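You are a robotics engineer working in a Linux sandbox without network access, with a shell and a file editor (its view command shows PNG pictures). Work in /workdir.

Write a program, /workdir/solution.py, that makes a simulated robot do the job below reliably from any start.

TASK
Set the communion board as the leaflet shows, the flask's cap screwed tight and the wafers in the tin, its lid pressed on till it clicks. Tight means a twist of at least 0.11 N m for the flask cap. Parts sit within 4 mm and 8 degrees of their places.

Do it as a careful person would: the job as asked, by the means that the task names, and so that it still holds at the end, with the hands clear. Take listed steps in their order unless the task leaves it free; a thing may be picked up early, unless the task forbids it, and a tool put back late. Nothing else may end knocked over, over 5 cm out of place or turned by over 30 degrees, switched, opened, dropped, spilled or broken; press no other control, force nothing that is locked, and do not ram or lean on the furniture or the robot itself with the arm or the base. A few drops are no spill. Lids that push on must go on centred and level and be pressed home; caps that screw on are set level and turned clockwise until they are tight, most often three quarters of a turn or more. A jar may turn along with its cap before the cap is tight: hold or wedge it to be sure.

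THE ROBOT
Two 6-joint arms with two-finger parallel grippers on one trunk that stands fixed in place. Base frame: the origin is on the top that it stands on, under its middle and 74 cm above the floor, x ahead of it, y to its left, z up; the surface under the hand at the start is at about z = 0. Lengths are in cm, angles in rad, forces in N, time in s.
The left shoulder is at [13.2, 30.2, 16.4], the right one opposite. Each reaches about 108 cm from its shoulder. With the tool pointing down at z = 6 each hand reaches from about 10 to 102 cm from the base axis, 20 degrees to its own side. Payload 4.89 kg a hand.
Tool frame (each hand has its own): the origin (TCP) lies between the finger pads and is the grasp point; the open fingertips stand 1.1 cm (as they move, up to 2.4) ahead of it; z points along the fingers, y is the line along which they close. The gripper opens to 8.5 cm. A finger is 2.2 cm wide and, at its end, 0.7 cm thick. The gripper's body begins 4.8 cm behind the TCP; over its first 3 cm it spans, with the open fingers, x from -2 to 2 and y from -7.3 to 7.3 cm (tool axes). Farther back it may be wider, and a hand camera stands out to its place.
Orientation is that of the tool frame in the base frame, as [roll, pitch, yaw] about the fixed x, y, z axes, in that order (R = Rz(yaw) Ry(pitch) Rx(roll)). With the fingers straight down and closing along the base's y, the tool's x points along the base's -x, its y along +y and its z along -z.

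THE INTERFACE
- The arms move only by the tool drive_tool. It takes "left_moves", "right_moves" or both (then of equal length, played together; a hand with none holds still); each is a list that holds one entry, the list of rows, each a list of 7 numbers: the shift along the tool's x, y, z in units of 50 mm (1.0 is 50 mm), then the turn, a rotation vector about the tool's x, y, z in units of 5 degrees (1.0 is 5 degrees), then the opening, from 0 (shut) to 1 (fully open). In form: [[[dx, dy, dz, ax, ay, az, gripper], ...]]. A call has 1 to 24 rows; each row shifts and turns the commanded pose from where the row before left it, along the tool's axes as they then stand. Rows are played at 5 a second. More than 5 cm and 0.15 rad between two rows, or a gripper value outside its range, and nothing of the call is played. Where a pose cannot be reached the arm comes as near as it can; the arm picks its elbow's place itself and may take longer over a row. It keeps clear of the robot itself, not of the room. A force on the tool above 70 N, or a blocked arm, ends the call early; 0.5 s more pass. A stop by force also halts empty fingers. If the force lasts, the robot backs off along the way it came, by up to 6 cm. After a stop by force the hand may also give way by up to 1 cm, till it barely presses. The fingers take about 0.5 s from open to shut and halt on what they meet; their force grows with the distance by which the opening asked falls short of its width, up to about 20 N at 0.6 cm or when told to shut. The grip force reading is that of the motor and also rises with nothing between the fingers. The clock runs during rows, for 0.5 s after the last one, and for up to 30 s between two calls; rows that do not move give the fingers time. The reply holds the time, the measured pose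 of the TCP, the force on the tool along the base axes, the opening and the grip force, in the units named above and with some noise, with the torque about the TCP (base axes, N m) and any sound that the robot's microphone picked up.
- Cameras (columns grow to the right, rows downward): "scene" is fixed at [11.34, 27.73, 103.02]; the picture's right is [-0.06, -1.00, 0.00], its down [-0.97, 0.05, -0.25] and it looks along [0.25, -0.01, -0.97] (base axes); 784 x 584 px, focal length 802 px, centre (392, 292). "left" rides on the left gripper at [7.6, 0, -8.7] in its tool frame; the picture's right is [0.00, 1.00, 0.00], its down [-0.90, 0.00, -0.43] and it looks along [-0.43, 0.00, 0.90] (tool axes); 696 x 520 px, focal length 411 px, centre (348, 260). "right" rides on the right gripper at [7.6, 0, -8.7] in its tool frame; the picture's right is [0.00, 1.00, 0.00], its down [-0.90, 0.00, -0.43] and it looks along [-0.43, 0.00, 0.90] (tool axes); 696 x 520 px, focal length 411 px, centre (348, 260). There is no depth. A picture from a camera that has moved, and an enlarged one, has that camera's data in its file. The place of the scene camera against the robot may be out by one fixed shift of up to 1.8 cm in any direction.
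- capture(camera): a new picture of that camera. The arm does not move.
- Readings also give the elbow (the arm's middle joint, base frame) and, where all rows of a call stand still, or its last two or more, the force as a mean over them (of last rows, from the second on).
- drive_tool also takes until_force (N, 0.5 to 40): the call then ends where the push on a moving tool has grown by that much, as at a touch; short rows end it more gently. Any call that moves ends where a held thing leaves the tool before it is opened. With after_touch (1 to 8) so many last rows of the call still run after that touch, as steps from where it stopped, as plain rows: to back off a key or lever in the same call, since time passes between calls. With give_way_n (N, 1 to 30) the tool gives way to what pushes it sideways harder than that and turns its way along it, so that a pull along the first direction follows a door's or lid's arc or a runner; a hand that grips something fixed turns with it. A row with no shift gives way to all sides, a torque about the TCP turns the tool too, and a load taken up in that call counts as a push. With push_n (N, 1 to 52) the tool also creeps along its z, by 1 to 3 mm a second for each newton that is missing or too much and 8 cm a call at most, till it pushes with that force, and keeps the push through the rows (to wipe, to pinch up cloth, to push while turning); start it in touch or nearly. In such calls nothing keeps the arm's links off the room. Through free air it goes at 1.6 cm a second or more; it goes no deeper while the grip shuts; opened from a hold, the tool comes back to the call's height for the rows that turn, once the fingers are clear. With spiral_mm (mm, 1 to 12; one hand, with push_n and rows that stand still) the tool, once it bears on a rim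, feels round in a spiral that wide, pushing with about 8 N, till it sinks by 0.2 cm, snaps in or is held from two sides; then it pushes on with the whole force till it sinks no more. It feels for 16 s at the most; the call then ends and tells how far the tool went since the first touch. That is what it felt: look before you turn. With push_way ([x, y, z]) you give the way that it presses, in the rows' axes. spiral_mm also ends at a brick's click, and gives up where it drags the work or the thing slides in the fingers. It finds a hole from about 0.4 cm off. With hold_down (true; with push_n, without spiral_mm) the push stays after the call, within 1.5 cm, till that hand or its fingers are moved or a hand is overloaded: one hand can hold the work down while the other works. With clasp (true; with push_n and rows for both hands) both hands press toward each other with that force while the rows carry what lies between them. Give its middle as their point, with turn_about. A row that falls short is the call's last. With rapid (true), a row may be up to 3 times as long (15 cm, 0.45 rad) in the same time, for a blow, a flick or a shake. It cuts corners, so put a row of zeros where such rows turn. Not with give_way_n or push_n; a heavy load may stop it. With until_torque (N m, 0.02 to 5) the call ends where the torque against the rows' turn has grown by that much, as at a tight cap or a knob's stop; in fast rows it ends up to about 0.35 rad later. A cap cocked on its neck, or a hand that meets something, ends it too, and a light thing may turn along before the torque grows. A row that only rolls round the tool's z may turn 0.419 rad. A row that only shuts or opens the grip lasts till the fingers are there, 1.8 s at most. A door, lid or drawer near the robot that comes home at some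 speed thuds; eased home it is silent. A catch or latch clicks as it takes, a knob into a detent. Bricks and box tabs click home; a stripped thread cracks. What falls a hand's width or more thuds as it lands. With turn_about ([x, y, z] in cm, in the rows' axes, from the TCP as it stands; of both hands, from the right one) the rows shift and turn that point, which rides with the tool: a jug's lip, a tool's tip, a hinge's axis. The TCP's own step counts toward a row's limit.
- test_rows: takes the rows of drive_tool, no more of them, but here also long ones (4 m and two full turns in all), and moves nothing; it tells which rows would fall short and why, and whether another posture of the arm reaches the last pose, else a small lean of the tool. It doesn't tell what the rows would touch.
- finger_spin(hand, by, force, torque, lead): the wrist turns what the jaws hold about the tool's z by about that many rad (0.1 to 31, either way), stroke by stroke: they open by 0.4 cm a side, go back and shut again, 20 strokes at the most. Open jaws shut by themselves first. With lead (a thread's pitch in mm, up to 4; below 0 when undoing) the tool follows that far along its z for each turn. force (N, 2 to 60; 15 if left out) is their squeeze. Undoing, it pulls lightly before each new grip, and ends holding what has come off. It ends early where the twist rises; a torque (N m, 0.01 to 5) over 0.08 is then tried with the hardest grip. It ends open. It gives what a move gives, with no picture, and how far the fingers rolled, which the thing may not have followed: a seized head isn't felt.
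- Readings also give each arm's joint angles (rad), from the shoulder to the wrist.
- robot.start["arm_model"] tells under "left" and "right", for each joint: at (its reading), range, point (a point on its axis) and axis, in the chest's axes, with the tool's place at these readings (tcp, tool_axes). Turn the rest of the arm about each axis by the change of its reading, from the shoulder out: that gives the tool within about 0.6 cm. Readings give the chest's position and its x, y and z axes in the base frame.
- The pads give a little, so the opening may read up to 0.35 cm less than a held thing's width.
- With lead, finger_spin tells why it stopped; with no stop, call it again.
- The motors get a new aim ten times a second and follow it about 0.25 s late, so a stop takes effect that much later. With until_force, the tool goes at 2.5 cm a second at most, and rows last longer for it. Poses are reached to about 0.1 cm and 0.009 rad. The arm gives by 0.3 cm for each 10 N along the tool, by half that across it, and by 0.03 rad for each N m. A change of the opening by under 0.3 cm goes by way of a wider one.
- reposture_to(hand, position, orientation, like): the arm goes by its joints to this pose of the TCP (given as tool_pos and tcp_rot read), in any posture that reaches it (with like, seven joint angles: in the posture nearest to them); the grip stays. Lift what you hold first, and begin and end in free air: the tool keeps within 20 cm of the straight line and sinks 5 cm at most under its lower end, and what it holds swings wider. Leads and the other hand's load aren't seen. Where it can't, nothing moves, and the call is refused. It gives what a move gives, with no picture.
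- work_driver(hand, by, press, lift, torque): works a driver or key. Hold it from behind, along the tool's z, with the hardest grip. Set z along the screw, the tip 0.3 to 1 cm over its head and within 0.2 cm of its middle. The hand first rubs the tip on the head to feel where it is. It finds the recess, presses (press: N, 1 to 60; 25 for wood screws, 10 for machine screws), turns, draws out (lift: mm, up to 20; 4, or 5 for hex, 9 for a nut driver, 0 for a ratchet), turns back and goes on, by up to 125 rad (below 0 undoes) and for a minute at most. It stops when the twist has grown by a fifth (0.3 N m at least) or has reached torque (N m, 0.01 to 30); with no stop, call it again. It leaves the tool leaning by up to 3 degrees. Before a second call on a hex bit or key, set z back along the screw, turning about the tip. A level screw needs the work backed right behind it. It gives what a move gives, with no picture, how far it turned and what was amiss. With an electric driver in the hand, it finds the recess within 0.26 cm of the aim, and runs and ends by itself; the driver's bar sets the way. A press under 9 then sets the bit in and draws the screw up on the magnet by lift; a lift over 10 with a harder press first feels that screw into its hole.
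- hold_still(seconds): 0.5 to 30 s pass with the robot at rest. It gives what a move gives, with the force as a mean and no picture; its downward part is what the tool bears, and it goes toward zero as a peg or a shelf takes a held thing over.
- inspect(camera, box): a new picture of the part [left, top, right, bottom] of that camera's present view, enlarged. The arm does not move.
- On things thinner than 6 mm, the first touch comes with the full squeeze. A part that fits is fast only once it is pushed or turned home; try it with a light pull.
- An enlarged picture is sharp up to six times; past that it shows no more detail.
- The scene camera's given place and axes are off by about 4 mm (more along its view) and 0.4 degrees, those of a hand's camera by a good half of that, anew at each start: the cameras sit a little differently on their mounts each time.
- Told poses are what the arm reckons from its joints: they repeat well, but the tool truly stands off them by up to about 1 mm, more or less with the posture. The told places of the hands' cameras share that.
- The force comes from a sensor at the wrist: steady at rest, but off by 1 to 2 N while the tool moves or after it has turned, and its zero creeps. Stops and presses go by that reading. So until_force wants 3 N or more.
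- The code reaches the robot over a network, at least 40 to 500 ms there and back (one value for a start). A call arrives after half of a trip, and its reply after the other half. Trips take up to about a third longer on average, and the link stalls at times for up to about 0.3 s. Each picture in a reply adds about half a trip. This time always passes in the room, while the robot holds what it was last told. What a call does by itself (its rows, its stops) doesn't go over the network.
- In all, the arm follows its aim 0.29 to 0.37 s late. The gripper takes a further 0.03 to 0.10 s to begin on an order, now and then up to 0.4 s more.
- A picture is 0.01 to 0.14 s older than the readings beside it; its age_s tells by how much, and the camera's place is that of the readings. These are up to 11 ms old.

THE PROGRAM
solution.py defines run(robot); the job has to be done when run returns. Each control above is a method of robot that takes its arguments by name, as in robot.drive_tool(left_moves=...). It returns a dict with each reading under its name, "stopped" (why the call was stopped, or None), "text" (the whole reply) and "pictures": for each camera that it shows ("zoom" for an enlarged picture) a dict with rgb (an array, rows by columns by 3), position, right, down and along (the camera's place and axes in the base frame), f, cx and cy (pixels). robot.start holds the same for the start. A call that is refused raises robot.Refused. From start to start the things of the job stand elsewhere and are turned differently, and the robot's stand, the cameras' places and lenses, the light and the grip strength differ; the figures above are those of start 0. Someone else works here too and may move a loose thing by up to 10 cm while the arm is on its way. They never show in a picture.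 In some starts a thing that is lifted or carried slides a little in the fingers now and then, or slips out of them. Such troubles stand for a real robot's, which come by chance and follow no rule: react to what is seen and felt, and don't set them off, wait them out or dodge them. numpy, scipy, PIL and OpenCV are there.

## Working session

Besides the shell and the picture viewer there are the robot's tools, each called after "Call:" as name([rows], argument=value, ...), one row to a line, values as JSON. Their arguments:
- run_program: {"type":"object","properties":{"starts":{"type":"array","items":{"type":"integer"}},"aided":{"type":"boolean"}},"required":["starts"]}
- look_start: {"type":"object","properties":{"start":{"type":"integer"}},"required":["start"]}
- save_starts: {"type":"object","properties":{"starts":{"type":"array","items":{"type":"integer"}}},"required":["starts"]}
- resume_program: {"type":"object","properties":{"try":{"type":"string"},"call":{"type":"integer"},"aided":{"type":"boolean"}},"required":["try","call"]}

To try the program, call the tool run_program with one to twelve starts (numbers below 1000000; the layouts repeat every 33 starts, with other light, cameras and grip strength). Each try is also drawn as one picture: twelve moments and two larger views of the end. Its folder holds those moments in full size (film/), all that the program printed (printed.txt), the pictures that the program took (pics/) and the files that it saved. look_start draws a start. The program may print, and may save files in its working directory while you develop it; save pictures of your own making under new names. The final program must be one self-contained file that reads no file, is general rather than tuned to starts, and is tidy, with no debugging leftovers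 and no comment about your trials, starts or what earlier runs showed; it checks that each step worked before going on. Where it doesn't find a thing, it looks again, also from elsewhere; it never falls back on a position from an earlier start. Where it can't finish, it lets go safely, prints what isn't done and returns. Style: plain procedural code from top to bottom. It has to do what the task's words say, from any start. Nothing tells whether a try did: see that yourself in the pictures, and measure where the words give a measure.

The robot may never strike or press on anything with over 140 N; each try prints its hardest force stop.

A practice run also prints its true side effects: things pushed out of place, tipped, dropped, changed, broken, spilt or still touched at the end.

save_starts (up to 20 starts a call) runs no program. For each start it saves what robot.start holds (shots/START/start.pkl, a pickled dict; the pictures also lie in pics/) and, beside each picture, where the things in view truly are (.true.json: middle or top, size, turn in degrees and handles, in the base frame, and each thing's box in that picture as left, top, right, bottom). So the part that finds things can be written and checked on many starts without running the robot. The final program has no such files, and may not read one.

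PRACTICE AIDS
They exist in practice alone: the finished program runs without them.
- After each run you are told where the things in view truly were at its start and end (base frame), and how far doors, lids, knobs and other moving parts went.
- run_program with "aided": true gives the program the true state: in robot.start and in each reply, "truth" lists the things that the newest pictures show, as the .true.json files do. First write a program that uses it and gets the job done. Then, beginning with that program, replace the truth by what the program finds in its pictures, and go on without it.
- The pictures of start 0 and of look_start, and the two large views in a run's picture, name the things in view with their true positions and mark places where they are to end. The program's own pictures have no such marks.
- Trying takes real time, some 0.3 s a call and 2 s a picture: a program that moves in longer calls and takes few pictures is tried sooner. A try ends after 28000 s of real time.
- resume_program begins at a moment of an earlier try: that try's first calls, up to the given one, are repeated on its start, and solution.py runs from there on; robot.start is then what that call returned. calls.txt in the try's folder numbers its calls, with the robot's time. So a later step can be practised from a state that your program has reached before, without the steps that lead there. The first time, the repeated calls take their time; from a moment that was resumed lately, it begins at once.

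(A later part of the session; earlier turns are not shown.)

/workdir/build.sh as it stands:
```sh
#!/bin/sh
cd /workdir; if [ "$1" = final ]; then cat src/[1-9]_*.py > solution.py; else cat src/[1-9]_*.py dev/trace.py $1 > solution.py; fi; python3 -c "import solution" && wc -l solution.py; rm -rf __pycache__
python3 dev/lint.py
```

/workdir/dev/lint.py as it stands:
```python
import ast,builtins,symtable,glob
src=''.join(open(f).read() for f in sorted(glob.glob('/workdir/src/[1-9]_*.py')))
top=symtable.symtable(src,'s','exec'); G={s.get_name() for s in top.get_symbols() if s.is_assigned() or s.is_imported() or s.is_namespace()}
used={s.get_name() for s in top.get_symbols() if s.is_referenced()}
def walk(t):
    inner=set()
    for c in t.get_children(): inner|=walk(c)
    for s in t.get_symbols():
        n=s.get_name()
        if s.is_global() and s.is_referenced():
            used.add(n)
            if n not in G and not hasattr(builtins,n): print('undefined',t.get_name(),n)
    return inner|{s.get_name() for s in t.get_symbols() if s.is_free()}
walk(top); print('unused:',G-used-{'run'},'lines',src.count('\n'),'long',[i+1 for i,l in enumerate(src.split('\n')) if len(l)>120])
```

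Call:
run_program(starts=[2061,2062,2063,2064,2065,2066,2067,2068,2069,2070,2071,2072])

```text
start 2061: the program ran to its end; ended at 688 s after 449 calls; force stops 0; side effects: none; picture: runs/047_start2061/film.png
truly, at the start (base frame, cm): communion board middle [19.7, 11.0, 1.2], turned 13.0 degrees; communion cup middle [38.4, 6.5, 1.9], turned -66.0 degrees; communion cup middle [45.0, 8.1, 1.9], turned -134.0 degrees; communion cup middle [40.7, -4.2, 1.9], turned 81.0 degrees; juice flask middle [30.4, 26.2, 3.9], turned -27.0 degrees; bread tin middle [52.1, 48.3, 1.5], turned -147.0 degrees; footed plate middle [37.9, 35.4, 1.7], turned 161.0 degrees; brass cross middle [38.3, 19.6, 5.3], turned -172.0 degrees; flask cap middle [41.7, 45.7, 0.8], turned 1.0 degrees; tin lid middle [28.9, 34.8, 0.9], turned -100.0 degrees; communion leaflet middle [61.9, 20.5, 13.3], turned -90.0 degrees; notched side middle [24.1, 83.0, 7.6], turned -90.0 degrees; bible stand leaflet middle [45.4, 76.0, 13.3], turned -90.0 degrees; notched side middle [24.1, 89.0, 7.6], turned -90.0 degrees; ink cartridge middle [41.5, -12.2, 5.0], turned -90.0 degrees; ink cartridge middle [41.5, -17.8, 5.0], turned -90.0 degrees
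truly, at the end (base frame, cm): communion board middle [19.7, 11.0, 1.2], turned 13.0 degrees; communion cup middle [28.7, 8.8, 2.7], turned -115.0 degrees; communion cup middle [12.6, 4.9, 2.7], turned 113.0 degrees; communion cup middle [18.0, 6.1, 2.7], turned -104.0 degrees; communion cup middle [23.3, 7.6, 2.7], turned 153.0 degrees; juice flask middle [10.1, 11.7, 4.7], turned -54.0 degrees; bread tin middle [27.5, 16.0, 2.3], turned 168.0 degrees; footed plate middle [20.5, 14.3, 2.5], turned 160.0 degrees; brass cross middle [14.9, 12.9, 6.1], turned -166.0 degrees; flask cap middle [10.1, 11.7, 8.2], turned -21.0 degrees; tin lid middle [27.5, 16.0, 4.1], turned -102.0 degrees
The board is set.

start 2062: the program ran to its end; ended at 966 s after 634 calls; force stops 0; side effects: none; picture: runs/047_start2062/film.png
truly, at the start (base frame, cm): communion board middle [16.4, 17.6, 1.2], turned -95.0 degrees; communion cup middle [33.0, 11.8, 1.9], turned 102.0 degrees; communion cup middle [45.9, 37.2, 1.9], turned -146.0 degrees; communion cup middle [41.9, 18.5, 1.9], turned 22.0 degrees; communion cup middle [32.3, 18.6, 1.9], turned 49.0 degrees; juice flask middle [23.3, 34.9, 3.9], turned -27.0 degrees; wafer pack middle [33.4, 35.6, 1.7], turned 90.0 degrees; footed plate middle [36.9, 27.1, 1.7], turned 7.0 degrees; brass cross middle [38.7, 9.0, 5.3], turned -83.0 degrees; flask cap middle [28.8, 2.4, 0.8], turned 122.0 degrees; tin lid middle [37.0, 53.3, 0.9], turned 176.0 degrees; bible stand leaflet middle [45.4, 81.0, 13.3], turned -90.0 degrees; ink cartridge middle [41.5, -7.2, 5.0], turned -90.0 degrees; communion leaflet middle [61.9, 25.5, 13.3], turned -90.0 degrees; ink cartridge middle [41.5, -12.8, 5.0], turned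 -90.0 degrees; filling stand middle [29.0, -9.0, 1.9], turned -90.0 degrees
truly, at the end (base frame, cm): communion board middle [16.4, 17.7, 1.2], turned -95.0 degrees; communion cup middle [12.5, 20.7, 2.7], turned 107.0 degrees; communion cup middle [11.9, 15.2, 2.7], turned -91.0 degrees; communion cup middle [11.4, 9.7, 2.7], turned 119.0 degrees; communion cup middle [13.0, 26.4, 2.7], turned 119.0 degrees; juice flask middle [20.2, 26.6, 4.7], turned 78.0 degrees; bread tin middle [18.5, 8.7, 2.3], turned 151.0 degrees; footed plate middle [19.2, 15.8, 2.5], turned 3.0 degrees; brass cross middle [19.7, 21.6, 6.1], turned 84.0 degrees; flask cap middle [20.2, 26.6, 8.2], turned -63.0 degrees; tin lid middle [18.5, 8.7, 4.1], turned 99.0 degrees
Setback: the cap slipped out of the fingers.
Setback: the wafers slipped out of the fingers.
Setback: the cup slipped out of the fingers.
The board is set.

start 2063: the program ran to its end; ended at 878 s after 483 calls; force stops 0; side effects: none; picture: runs/047_start2063/film.png
truly, at the start (base frame, cm): communion board middle [24.2, 17.2, 1.2], turned -105.0 degrees; communion cup middle [48.9, 22.8, 1.9], turned 12.0 degrees; communion cup middle [37.9, 16.8, 1.9], turned -89.0 degrees; communion cup middle [44.3, 3.7, 1.9], turned -4.0 degrees; communion cup middle [48.2, -6.1, 1.9], turned 123.0 degrees; juice flask middle [50.6, 50.4, 3.9], turned 178.0 degrees; bread tin middle [43.2, 45.2, 1.5], turned 155.0 degrees; wafer pack middle [44.7, 36.5, 1.7], turned -115.0 degrees; footed plate middle [42.0, 24.4, 1.7], turned 12.0 degrees; brass cross middle [43.9, 10.3, 5.3], turned 127.0 degrees; flask cap middle [7.6, 28.4, 0.8], turned -96.0 degrees; tin lid middle [32.2, 41.8,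 0.9], turned -74.0 degrees; ink cartridge middle [41.5, -7.2, 5.0], turned -90.0 degrees; ink cartridge middle [41.5, -12.8, 5.0], turned -90.0 degrees; cartridge block middle [41.5, -10.0, 1.4], turned -90.0 degrees; communion leaflet middle [61.9, 25.5, 13.3], turned -90.0 degrees
truly, at the end (base frame, cm): communion board middle [24.2, 17.1, 1.2], turned -105.0 degrees; communion cup middle [19.4, 15.5, 2.7], turned 61.0 degrees; communion cup middle [22.4, 26.3, 2.7], turned -28.0 degrees; communion cup middle [21.0, 20.9, 2.7], turned 70.0 degrees; communion cup middle [18.0, 10.0, 2.7], turned -10.0 degrees; juice flask middle [29.5, 25.3, 4.7], turned 72.0 degrees; bread tin middle [24.9, 7.9, 2.3], turned -120.0 degrees; footed plate middle [26.7, 14.9, 2.5], turned -18.0 degrees; brass cross middle [28.2, 20.4, 6.1], turned -106.0 degrees; flask cap middle [29.5, 25.3, 8.2], turned 90.0 degrees; tin lid middle [24.9, 7.9, 4.2], turned -88.0 degrees
The board is set.

start 2064: the program ran to its end; ended at 720 s after 487 calls; force stops 0; side effects: none; picture: runs/047_start2064/film.png
truly, at the start (base frame, cm): communion board middle [26.2, 13.6, 1.2], turned 83.0 degrees; communion cup middle [40.9, 42.0, 1.9], turned -5.0 degrees; communion cup middle [47.9, 29.7, 1.9], turned 20.0 degrees; communion cup middle [41.6, 14.0, 1.9], turned -159.0 degrees; communion cup middle [38.1, 0.2, 1.9], turned -25.0 degrees; juice flask middle [37.2, 51.4, 3.9], turned 53.0 degrees; bread tin middle [26.0, 42.2, 1.5], turned -74.0 degrees; wafer pack middle [48.4, 7.5, 1.7], turned 90.0 degrees; footed plate middle [30.0, 33.8, 1.7], turned -93.0 degrees; brass cross middle [14.7, 25.2, 5.3], turned -94.0 degrees; flask cap middle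 [20.6, 34.8, 0.8], turned -159.0 degrees; tin lid middle [45.8, 51.5, 0.9], turned -27.0 degrees; ink cartridge middle [41.5, -7.2, 5.0], turned -90.0 degrees; ink cartridge middle [41.5, -12.8, 5.0], turned -90.0 degrees; cartridge block middle [41.5, -10.0, 1.4], turned -90.0 degrees; filling stand middle [29.0, -9.0, 1.9], turned -90.0 degrees
truly, at the end (base frame, cm): communion board middle [26.2, 13.6, 1.2], turned 83.0 degrees; communion cup middle [29.3, 4.8, 2.7], turned -27.0 degrees; communion cup middle [31.3, 21.4, 2.7], turned 62.0 degrees; communion cup middle [30.0, 10.4, 2.7], turned 179.0 degrees; communion cup middle [30.7, 16.0, 2.7], turned -3.0 degrees; juice flask middle [22.1, 4.9, 4.7], turned 0.0 degrees; bread tin middle [24.3, 22.7, 2.3], turned 98.0 degrees; footed plate middle [23.4, 15.5, 2.5], turned -100.0 degrees; brass cross middle [22.7, 9.8, 6.1], turned -96.0 degrees; flask cap middle [22.1, 4.9, 8.2], turned 132.0 degrees; tin lid middle [24.3, 22.7, 4.1], turned 85.0 degrees
The board is set.

start 2065: the program ran to its end; ended at 701 s after 439 calls; force stops 0; side effects: none; picture: runs/047_start2065/film.png
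truly, at the start (base frame, cm): communion board middle [24.9, 10.1, 1.2], turned 153.0 degrees; communion cup middle [48.3, 43.6, 1.9], turned -151.0 degrees; communion cup middle [45.4, 12.2, 1.9], turned -132.0 degrees; communion cup middle [43.0, -5.1, 1.9], turned 162.0 degrees; communion cup middle [47.2, 18.2, 1.9], turned 161.0 degrees; juice flask middle [30.3, 29.2, 3.9], turned -27.0 degrees; bread tin middle [31.4, 36.8, 1.5], turned 52.0 degrees; wafer pack middle [23.8, 39.6, 1.7], turned -178.0 degrees; footed plate middle [40.3, 35.7, 1.7], turned 80.0 degrees; brass cross middle [43.3, 25.2, 5.3], turned 90.0 degrees; flask cap middle [41.3, 48.0, 0.8], turned 59.0 degrees; tin lid middle [13.1, 27.9, 0.9], turned 166.0 degrees; ink cartridge middle [41.5, -12.2, 5.0], turned -90.0 degrees; communion leaflet middle [61.9, 20.5, 13.3], turned -90.0 degrees; ink cartridge middle [41.5, -17.8, 5.0], turned -90.0 degrees; cartridge block middle [41.5, -15.0, 1.4], turned -90.0 degrees
truly, at the end (base frame, cm): communion board middle [25.0, 10.1, 1.2], turned 153.0 degrees; communion cup middle [19.4, 17.6, 2.7], turned -43.0 degrees; communion cup middle [34.3, 9.9, 2.7], turned -114.0 degrees; communion cup middle [24.4, 15.1, 2.7], turned -163.0 degrees; communion cup middle [29.3, 12.5, 2.7], turned 164.0 degrees; juice flask middle [31.8, 3.2, 4.7], turned -71.0 degrees; footed plate middle [22.1, 8.1, 2.5], turned 96.0 degrees; brass cross middle [27.3, 5.5, 6.1], turned -27.0 degrees; flask cap middle [31.8, 3.2, 8.2], turned 0.0 degrees; tin lid middle [15.7, 11.4, 4.2], turned -118.0 degrees
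The board is set.

start 2066: the program ran to its end; ended at 812 s after 521 calls; force stops 0; side effects: none; picture: runs/047_start2066/film.png
truly, at the start (base frame, cm): communion board middle [30.0, 14.5, 1.2], turned -90.0 degrees; communion cup middle [40.7, 4.7, 1.9], turned -31.0 degrees; communion cup middle [16.2, 17.0, 1.9], turned -162.0 degrees; communion cup middle [48.5, 6.7, 1.9], turned -58.0 degrees; communion cup middle [41.5, 12.7, 1.9], turned 139.0 degrees; juice flask middle [14.2, 25.5, 3.9], turned 55.0 degrees; bread tin middle [48.0, 22.9, 1.5], turned -92.0 degrees; wafer pack middle [44.7, 35.6, 1.7], turned 71.0 degrees; footed plate middle [36.4, 48.4, 1.7], turned -169.0 degrees; brass cross middle [47.4, 0.6, 5.3], turned 180.0 degrees; flask cap middle [41.0, 19.5, 0.8], turned 50.0 degrees; tin lid middle [19.2, 38.9, 0.9], turned -144.0 degrees; communion leaflet middle [61.9, 25.5, 13.3], turned -90.0 degrees; ink cartridge middle [41.5, -7.2, 5.0], turned -90.0 degrees; ink cartridge middle [41.5, -12.8, 5.0], turned -90.0 degrees; marker leaflet middle [61.9, -18.0, 13.3], turned -90.0 degrees
truly, at the end (base frame, cm): communion board middle [30.0, 14.5, 1.2], turned -90.0 degrees; communion cup middle [25.8, 11.8, 2.7], turned -149.0 degrees; communion cup middle [25.9, 22.9, 2.7], turned -101.0 degrees; communion cup middle [25.8, 6.2, 2.7], turned -118.0 degrees; communion cup middle [25.8, 17.2, 2.7], turned 124.0 degrees; juice flask middle [33.0, 23.8, 4.7], turned 12.0 degrees; bread tin middle [33.1, 5.7, 2.3], turned -150.0 degrees; footed plate middle [33.0, 12.9, 2.5], turned -177.0 degrees; brass cross middle [33.0, 18.7, 6.1], turned -90.0 degrees; flask cap middle [33.0, 23.8, 8.2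], turned -53.0 degrees; tin lid middle [33.1, 5.7, 4.2], turned 4.0 degrees
Setback: the plate slipped out of the fingers.
The board is set.

start 2067: the program ran to its end; ended at 849 s after 523 calls; force stops 0; side effects: none; picture: runs/047_start2067/film.png
truly, at the start (base frame, cm): communion board middle [26.3, 16.8, 1.2], turned -96.0 degrees; communion cup middle [31.3, 50.6, 1.9], turned -31.0 degrees; communion cup middle [46.9, 2.8, 1.9], turned -68.0 degrees; communion cup middle [39.0, 6.0, 1.9], turned -83.0 degrees; communion cup middle [39.7, 18.8, 1.9], turned 43.0 degrees; juice flask middle [26.4, 40.3, 3.9], turned 85.0 degrees; bread tin middle [37.9, 51.8, 1.5], turned -87.0 degrees; wafer pack middle [44.1, 26.6, 1.7], turned 177.0 degrees; footed plate middle [42.7, 43.7, 1.7], turned -158.0 degrees; brass cross middle [18.7, 38.2, 5.3], turned -174.0 degrees; flask cap middle [47.2, 35.4, 0.8], turned 23.0 degrees; tin lid middle [33.4, 37.8, 0.9], turned -103.0 degrees; ink cartridge middle [41.5, -7.2, 5.0], turned -90.0 degrees; ink cartridge middle [41.5, -12.8, 5.0], turned -90.0 degrees; bible stand leaflet middle [45.4, 81.0, 13.3], turned -90.0 degrees; cartridge block middle [41.5, -10.0, 1.4], turned -90.0 degrees
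truly, at the end (base frame, cm): communion board middle [26.4, 16.8, 1.2], turned -96.0 degrees; communion cup middle [21.3, 9.0, 2.7], turned -142.0 degrees; communion cup middle [21.9, 14.4, 2.7], turned 180.0 degrees; communion cup middle [22.5, 20.0, 2.7], turned -90.0 degrees; communion cup middle [23.1, 25.6, 2.7], turned 97.0 degrees; juice flask middle [30.3, 25.7, 4.7], turned 45.0 degrees; bread tin middle [28.5, 7.7, 2.3], turned -138.0 degrees; footed plate middle [29.1, 15.0, 2.5], turned 137.0 degrees; brass cross middle [29.8, 20.7, 6.1], turned 84.0 degrees; flask cap middle [30.3, 25.7, 8.2], turned 7.0 degrees; tin lid middle [28.5, 7.7, 4.1], turned -164.0 degrees
Setback: the lid did not show where last seen.
The board is set.

start 2068: the program ran to its end; ended at 705 s after 462 calls; force stops 0; side effects: none; picture: runs/047_start2068/film.png
truly, at the start (base frame, cm): communion board middle [31.5, 15.0, 1.2], turned -89.0 degrees; communion cup middle [37.0, -0.9, 1.9], turned -177.0 degrees; communion cup middle [44.9, 13.0, 1.9], turned 172.0 degrees; communion cup middle [48.5, 29.6, 1.9], turned -6.0 degrees; communion cup middle [44.7, 7.3, 1.9], turned 53.0 degrees; juice flask middle [44.5, 22.0, 3.9], turned -85.0 degrees; wafer pack middle [36.8, 48.3, 1.7], turned -134.0 degrees; footed plate middle [40.8, 36.6, 1.7], turned 6.0 degrees; brass cross middle [20.4, 39.1, 5.3], turned -113.0 degrees; flask cap middle [16.9, 18.1, 0.8], turned -38.0 degrees; tin lid middle [30.1, 33.4, 0.9], turned -73.0 degrees; ink cartridge middle [41.5, -7.2, 5.0], turned -90.0 degrees; ink cartridge middle [41.5, -12.8, 5.0], turned -90.0 degrees; cartridge block middle [41.5, -10.0, 1.4], turned -90.0 degrees; filling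 stand middle [29.0, -9.0, 1.9], turned -90.0 degrees; communion leaflet middle [61.9, 25.5, 13.3], turned -90.0 degrees
truly, at the end (base frame, cm): communion board middle [31.5, 15.0, 1.2], turned -89.0 degrees; communion cup middle [27.6, 6.5, 2.7], turned 168.0 degrees; communion cup middle [27.3, 17.6, 2.7], turned 98.0 degrees; communion cup middle [27.5, 12.1, 2.7], turned -123.0 degrees; communion cup middle [27.2, 23.2, 2.7], turned 144.0 degrees; juice flask middle [34.4, 24.2, 4.7], turned 124.0 degrees; bread tin middle [34.8, 6.2, 2.3], turned -97.0 degrees; footed plate middle [34.6, 13.4, 2.5], turned -40.0 degrees; brass cross middle [34.4, 19.3, 6.1], turned -88.0 degrees; flask cap middle [34.4, 24.2, 8.2], turned -36.0 degrees; tin lid middle [34.8, 6.2, 4.1], turned -86.0 degrees
The board is set.

start 2069: the program ran to its end; ended at 735 s after 479 calls; force stops 0; side effects: none; picture: runs/047_start2069/film.png
truly, at the start (base frame, cm): communion board middle [30.2, 15.0, 1.2], turned -87.0 degrees; communion cup middle [41.6, 24.4, 1.9], turned 172.0 degrees; communion cup middle [42.8, -0.6, 1.9], turned -80.0 degrees; communion cup middle [7.3, 19.8, 1.9], turned -171.0 degrees; communion cup middle [43.5, 5.8, 1.9], turned 108.0 degrees; juice flask middle [22.3, 35.1, 1.8], turned -141.0 degrees; bread tin middle [29.0, 33.6, 1.5], turned -38.0 degrees; wafer pack middle [47.0, 12.5, 1.7], turned -143.0 degrees; footed plate middle [35.3, 51.6, 1.7], turned -23.0 degrees; brass cross middle [41.6, 18.8, 5.3], turned -41.0 degrees; flask cap middle [42.6, 32.6, 0.8], turned 92.0 degrees; tin lid middle [23.0, 47.3, 0.9], turned -89.0 degrees; ink cartridge middle [41.5, -7.2, 5.0], turned -90.0 degrees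; ink cartridge middle [41.5, -12.8, 5.0], turned -90.0 degrees; cartridge block middle [41.5, -10.0, 1.4], turned -90.0 degrees; filling stand middle [29.0, -9.0, 1.9], turned -90.0 degrees
truly, at the end (base frame, cm): communion board middle [30.2, 15.0, 1.2], turned -87.0 degrees; communion cup middle [25.6, 23.1, 2.7], turned 176.0 degrees; communion cup middle [26.1, 11.9, 2.7], turned -80.0 degrees; communion cup middle [26.4, 6.5, 2.7], turned 178.0 degrees; communion cup middle [25.9, 17.5, 2.7], turned 51.0 degrees; juice flask middle [32.6, 24.4, 4.7], turned 64.0 degrees; bread tin middle [33.7, 6.5, 2.3], turned -63.0 degrees; footed plate middle [33.2, 13.6, 2.5], turned -20.0 degrees; brass cross middle [32.9, 19.3, 6.1], turned 93.0 degrees; flask cap middle [32.6, 24.4, 8.2], turned -122.0 degrees; tin lid middle [33.7, 6.5, 4.2], turned -131.0 degrees
The board is set.

start 2070: the program ran to its end; ended at 795 s after 467 calls; force stops 0; side effects: none; picture: runs/047_start2070/film.png
truly, at the start (base frame, cm): communion board middle [32.6, 14.7, 1.2], turned -87.0 degrees; communion cup middle [48.1, -2.2, 1.9], turned -170.0 degrees; communion cup middle [46.0, 16.4, 1.9], turned -55.0 degrees; communion cup middle [45.7, 4.2, 1.9], turned 33.0 degrees; communion cup middle [47.5, 23.9, 1.9], turned 93.0 degrees; juice flask middle [36.0, 33.4, 3.9], turned 67.0 degrees; bread tin middle [18.1, 33.6, 1.5], turned 99.0 degrees; footed plate middle [42.9, 51.6, 1.7], turned -120.0 degrees; brass cross middle [45.5, 29.8, 5.3], turned -125.0 degrees; flask cap middle [18.2, 20.8, 0.8], turned -25.0 degrees; tin lid middle [33.2, 49.2, 0.9], turned 152.0 degrees; bible stand leaflet middle [45.4, 81.0, 13.3], turned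 -90.0 degrees; notched side middle [24.1, 88.0, 7.6], turned -90.0 degrees; ink cartridge middle [41.5, -7.2, 5.0], turned -90.0 degrees; notched side middle [24.1, 94.0, 7.6], turned -90.0 degrees; ink cartridge middle [41.5, -12.8, 5.0], turned -90.0 degrees
truly, at the end (base frame, cm): communion board middle [32.6, 14.8, 1.2], turned -87.0 degrees; communion cup middle [28.8, 6.2, 2.7], turned 71.0 degrees; communion cup middle [28.3, 17.3, 2.7], turned -21.0 degrees; communion cup middle [27.9, 22.9, 2.7], turned 93.0 degrees; communion cup middle [28.6, 11.8, 2.7], turned -25.0 degrees; juice flask middle [35.2, 24.1, 4.7], turned -99.0 degrees; bread tin middle [36.0, 6.2, 2.3], turned -107.0 degrees; footed plate middle [35.6, 13.3, 2.5], turned -177.0 degrees; brass cross middle [35.4, 19.1, 6.1], turned -88.0 degrees; flask cap middle [35.2, 24.1, 8.2], turned -166.0 degrees; tin lid middle [36.0, 6.2, 4.1], turned 78.0 degrees
The board is set.

start 2071: the program ran to its end; ended at 1043 s after 497 calls; force stops 0; side effects: none; picture: runs/047_start2071/film.png
truly, at the start (base frame, cm): communion board middle [31.8, 11.7, 1.2], turned -88.0 degrees; communion cup middle [47.5, 21.8, 1.9], turned -18.0 degrees; communion cup middle [45.3, -1.9, 1.9], turned 54.0 degrees; communion cup middle [19.0, 0.4, 1.9], turned -13.0 degrees; communion cup middle [48.7, -12.2, 1.9], turned -7.0 degrees; juice flask middle [51.9, 46.1, 3.9], turned 160.0 degrees; bread tin middle [27.9, 31.1, 1.5], turned -49.0 degrees; wafer pack middle [37.5, 33.9, 1.7], turned 40.0 degrees; footed plate middle [30.6, 46.4, 1.7], turned -22.0 degrees; brass cross middle [44.7, 10.9, 5.3], turned 131.0 degrees; flask cap middle [43.9, 3.8, 0.8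], turned -2.0 degrees; tin lid middle [12.0, 25.0, 0.9], turned -8.0 degrees; marker leaflet middle [61.9, -23.0, 13.3], turned -90.0 degrees; ink cartridge middle [41.5, -12.2, 5.0], turned -90.0 degrees; bible stand leaflet middle [45.4, 76.0, 13.3], turned -90.0 degrees; ink cartridge middle [41.5, -17.8, 5.0], turned -90.0 degrees
truly, at the end (base frame, cm): communion board middle [31.8, 11.7, 1.2], turned -88.0 degrees; communion cup middle [27.8, 8.7, 2.7], turned -134.0 degrees; communion cup middle [27.5, 14.2, 2.7], turned 58.0 degrees; communion cup middle [27.3, 19.9, 2.7], turned 33.0 degrees; communion cup middle [28.0, 3.2, 2.7], turned -65.0 degrees; juice flask middle [34.5, 21.0, 4.7], turned 45.0 degrees; bread tin middle [35.1, 3.0, 2.3], turned -33.0 degrees; wafer pack middle [35.1, 3.0, 2.9], turned -16.0 degrees; footed plate middle [34.8, 10.2, 2.5], turned -158.0 degrees; brass cross middle [34.7, 15.9, 6.1], turned -88.0 degrees; flask cap middle [34.5, 21.0, 8.2], turned -172.0 degrees; tin lid middle [35.1, 3.0, 4.2], turned -143.0 degrees
Setback: the cap slipped out of the fingers.
The board is set.

start 2072: the program ran to its end; ended at 863 s after 489 calls; force stops 0; side effects: none; picture: runs/047_start2072/film.png
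truly, at the start (base frame, cm): communion board middle [17.9, 13.2, 1.2], turned 1.0 degrees; communion cup middle [47.3, 12.3, 1.9], turned 76.0 degrees; communion cup middle [40.0, 15.2, 1.9], turned 130.0 degrees; communion cup middle [32.6, 25.6, 1.9], turned 62.0 degrees; communion cup middle [40.5, 23.4, 1.9], turned -31.0 degrees; juice flask middle [42.0, 5.4, 3.9], turned -55.0 degrees; bread tin middle [40.8, 35.8, 1.5], turned 151.0 degrees; wafer pack middle [28.7, 38.1, 1.7], turned 115.0 degrees; footed plate middle [21.9, 29.3, 1.7], turned 21.0 degrees; brass cross middle [34.0, 33.7, 5.3], turned -85.0 degrees; flask cap middle [36.4, 43.8, 0.8], turned 25.0 degrees; tin lid middle [19.2, 40.4, 0.9], turned -51.0 degrees; ink cartridge middle [41.5, -7.2, 5.0], turned -90.0 degrees; ink cartridge middle [41.5, -12.8, 5.0], turned -90.0 degrees; cartridge block middle [41.5, -10.0, 1.4], turned -90.0 degrees; marker leaflet middle [61.9, -18.0, 13.3], turned -90.0 degrees
truly, at the end (base frame, cm): communion board middle [18.0, 13.2, 1.2], turned 1.0 degrees; communion cup middle [20.8, 9.1, 2.7], turned 45.0 degrees; communion cup middle [26.5, 9.1, 2.7], turned 29.0 degrees; communion cup middle [9.7, 8.9, 2.7], turned 123.0 degrees; communion cup middle [15.3, 9.0, 2.7], turned 74.0 degrees; juice flask middle [8.8, 16.0, 4.7], turned 120.0 degrees; bread tin middle [26.7, 16.3, 2.3], turned -59.0 degrees; footed plate middle [19.5, 16.2, 2.5], turned 23.0 degrees; brass cross middle [13.7, 16.1, 6.1], turned 1.0 degrees; flask cap middle [8.8, 16.0, 8.2], turned 82.0 degrees; tin lid middle [26.7, 16.3, 4.1], turned -147.0 degrees
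Setback: the lid did not show where last seen.
Setback: the cup slipped out of the fingers.
Setback: the cup slipped out of the fingers.
The board is set.
```

```bash
cd /workdir; ls runs/047_start2061 runs/047_start2061/film | tr '\n' ' '; echo; for d in runs/047_start*; do echo "${d#runs/047_start} bumps $(grep -c 'hold B' $d/log.txt) $(grep -o 'twist .*' $d/log.txt | tr '\n' ' ') Tz $(grep "until_torque" $d/log.txt | sed 's/.*Tz \([-0-9.]*\).*/\1/' | tr '\n' ' ') from $(grep "{'push_n': 45}" $d/log.txt | sed 's/.*Tz \([-0-9.]*\).*/\1/' | tr '\n' ' ') sounds: $(grep -o 'snap\|thud\|crack\|click' $d/log.txt | tr '\n' ' ') $(grep -o 'peak MB [0-9]*' $d/log.txt)"; done; echo "bumps in 045: $(cat runs/045_start*/log.txt | grep 'hold B' | grep -vc 'B cap')"
python3 - <<'E'
import glob,cv2,numpy as np
ims=[]
for d in sorted(glob.glob('runs/047_start*')):
    im=cv2.imread(d+'/film.png')[400:600,985:1255]; im=cv2.resize(im,None,fx=1.3,fy=1.3,interpolation=cv2.INTER_CUBIC); cv2.putText(im,d[-4:],(260,20),0,.7,(0,255,255),2); ims.append(im)
cv2.imwrite('tmp/a.png',np.vstack([np.hstack(ims[i:i+4]) for i in (0,4,8)]))
E
```

```text
runs/047_start2061: calls.txt data.pkl fails.pkl fault.txt film film.png log.txt pics printed.txt solution.py  runs/047_start2061/film: 00_0s.png 01_31s.png 02_65s.png 03_102s.png 04_137s.png 05_174s.png 06_217s.png 07_270s.png 08_338s.png 09_464s.png 10_574s.png 11_688s.png 
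2061 bumps 0 twist True  Tz -0.03  from -0.02  sounds: snap  peak MB 288
2062 bumps 1 twist True  Tz 0.0  from -0.01  sounds: snap  peak MB 318
2063 bumps 1 twist True  Tz -0.04  from 0.02  sounds: snap  peak MB 322
2064 bumps 1 twist True  Tz 0.0  from 0.03  sounds: snap  peak MB 279
2065 bumps 0 twist True  Tz 0.0  from 0.0  sounds: snap  peak MB 288
2066 bumps 1 twist True  Tz 0.01  from 0.02  sounds: snap  peak MB 280
2067 bumps 0 twist True  Tz -0.02  from -0.02  sounds: snap  peak MB 290
2068 bumps 1 twist True  Tz -0.02  from -0.02  sounds: snap  peak MB 298
2069 bumps 1 twist True  Tz 0.01  from 0.01  sounds: snap  peak MB 288
2070 bumps 1 twist True  Tz -0.02  from -0.01  sounds: snap  peak MB 299
2071 bumps 0 twist True  Tz -0.03  from 0.03  sounds: snap  peak MB 341
2072 bumps 0 twist True  Tz 0.0  from 0.01  sounds: snap  peak MB 278
bumps in 045: 14
```

View /workdir/tmp/a.png

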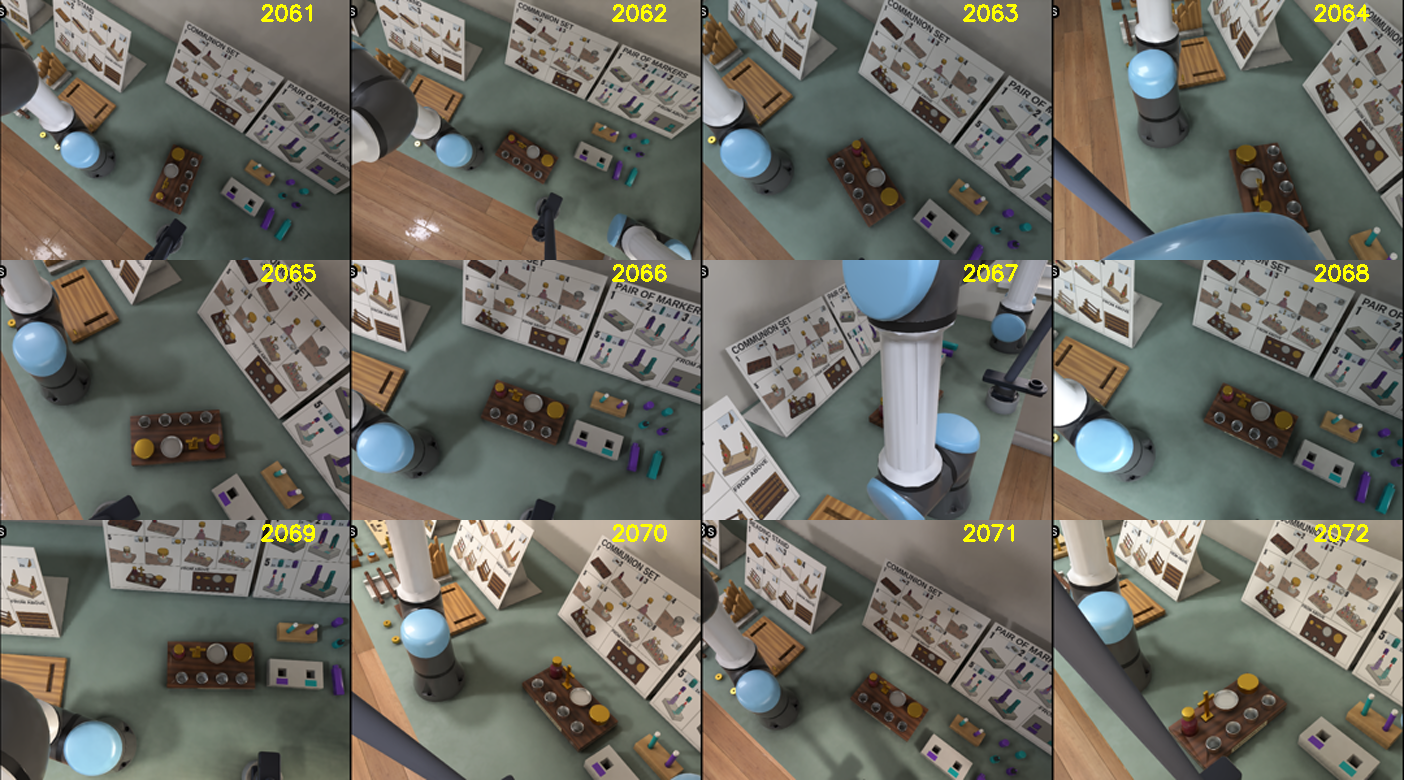

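```bash
cd /workdir && ./build.sh && grep -h -B1 "until_torque" runs/047_start206[1-3]/log.txt | cut -c1-260; grep -h "hold B" runs/047_start*/log.txt | cut -c1-100
```

```text
1936 solution.py
unused: set() lines 1876 long []
[160 280]     l {'push_n': 45} [10.16, 11.6, 11.35] F [-3.0, 5.1, 44.4] Tz -0.02 g 1.08   
[161 282]     l {'push_n': 45, 'until_torque': 0.18} [10.22, 11.55, 11.44] F [0.0, 1.0, 4.3] Tz -0.03 g 1.0 the torque grew by the amount asked  
--
[256 412]     r {'push_n': 45} [20.27, 26.58, 11.3] F [-2.7, -6.6, 42.7] Tz -0.01 g 1.08   
[257 415]     r {'push_n': 45, 'until_torque': 0.18} [20.28, 26.64, 11.37] F [-0.6, 0.0, 5.3] Tz 0.0 g 0.84 the torque grew by the amount asked  
--
[180 358]     r {'push_n': 45} [29.44, 25.38, 11.35] F [-4.5, -7.0, 43.5] Tz 0.02 g 1.09   
[181 360]     r {'push_n': 45, 'until_torque': 0.18} [29.46, 25.37, 11.42] F [-0.6, -1.9, 3.2] Tz -0.04 g 0.95 the torque grew by the amount asked  
[418 641]   hold B cross [-0.1 -0.  -0.   0.   0. ] 0.82 gap 0.6
[335 609]   hold B cross [-0.1 -0.  -0.   0.   0. ] 0.76 gap 0.59
[279 429]   hold B lid [-0.2  -0.    0.    0.    0.06] 0.85 gap 5.29
[387 621]   hold B cross [-0.1  0.  -0.   0.   0. ] 0.70 gap 0.61
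[329 517]   hold B cross [-0.1 -0.   0.   0.   0. ] 0.67 gap 0.59
[349 561]   hold B cross [-0.1 -0.  -0.   0.   0. ] 0.70 gap 0.61
[174 321]   hold B tin [-0.29  0.    0.08  0.    0.  ] 0.60 gap 5.04
```

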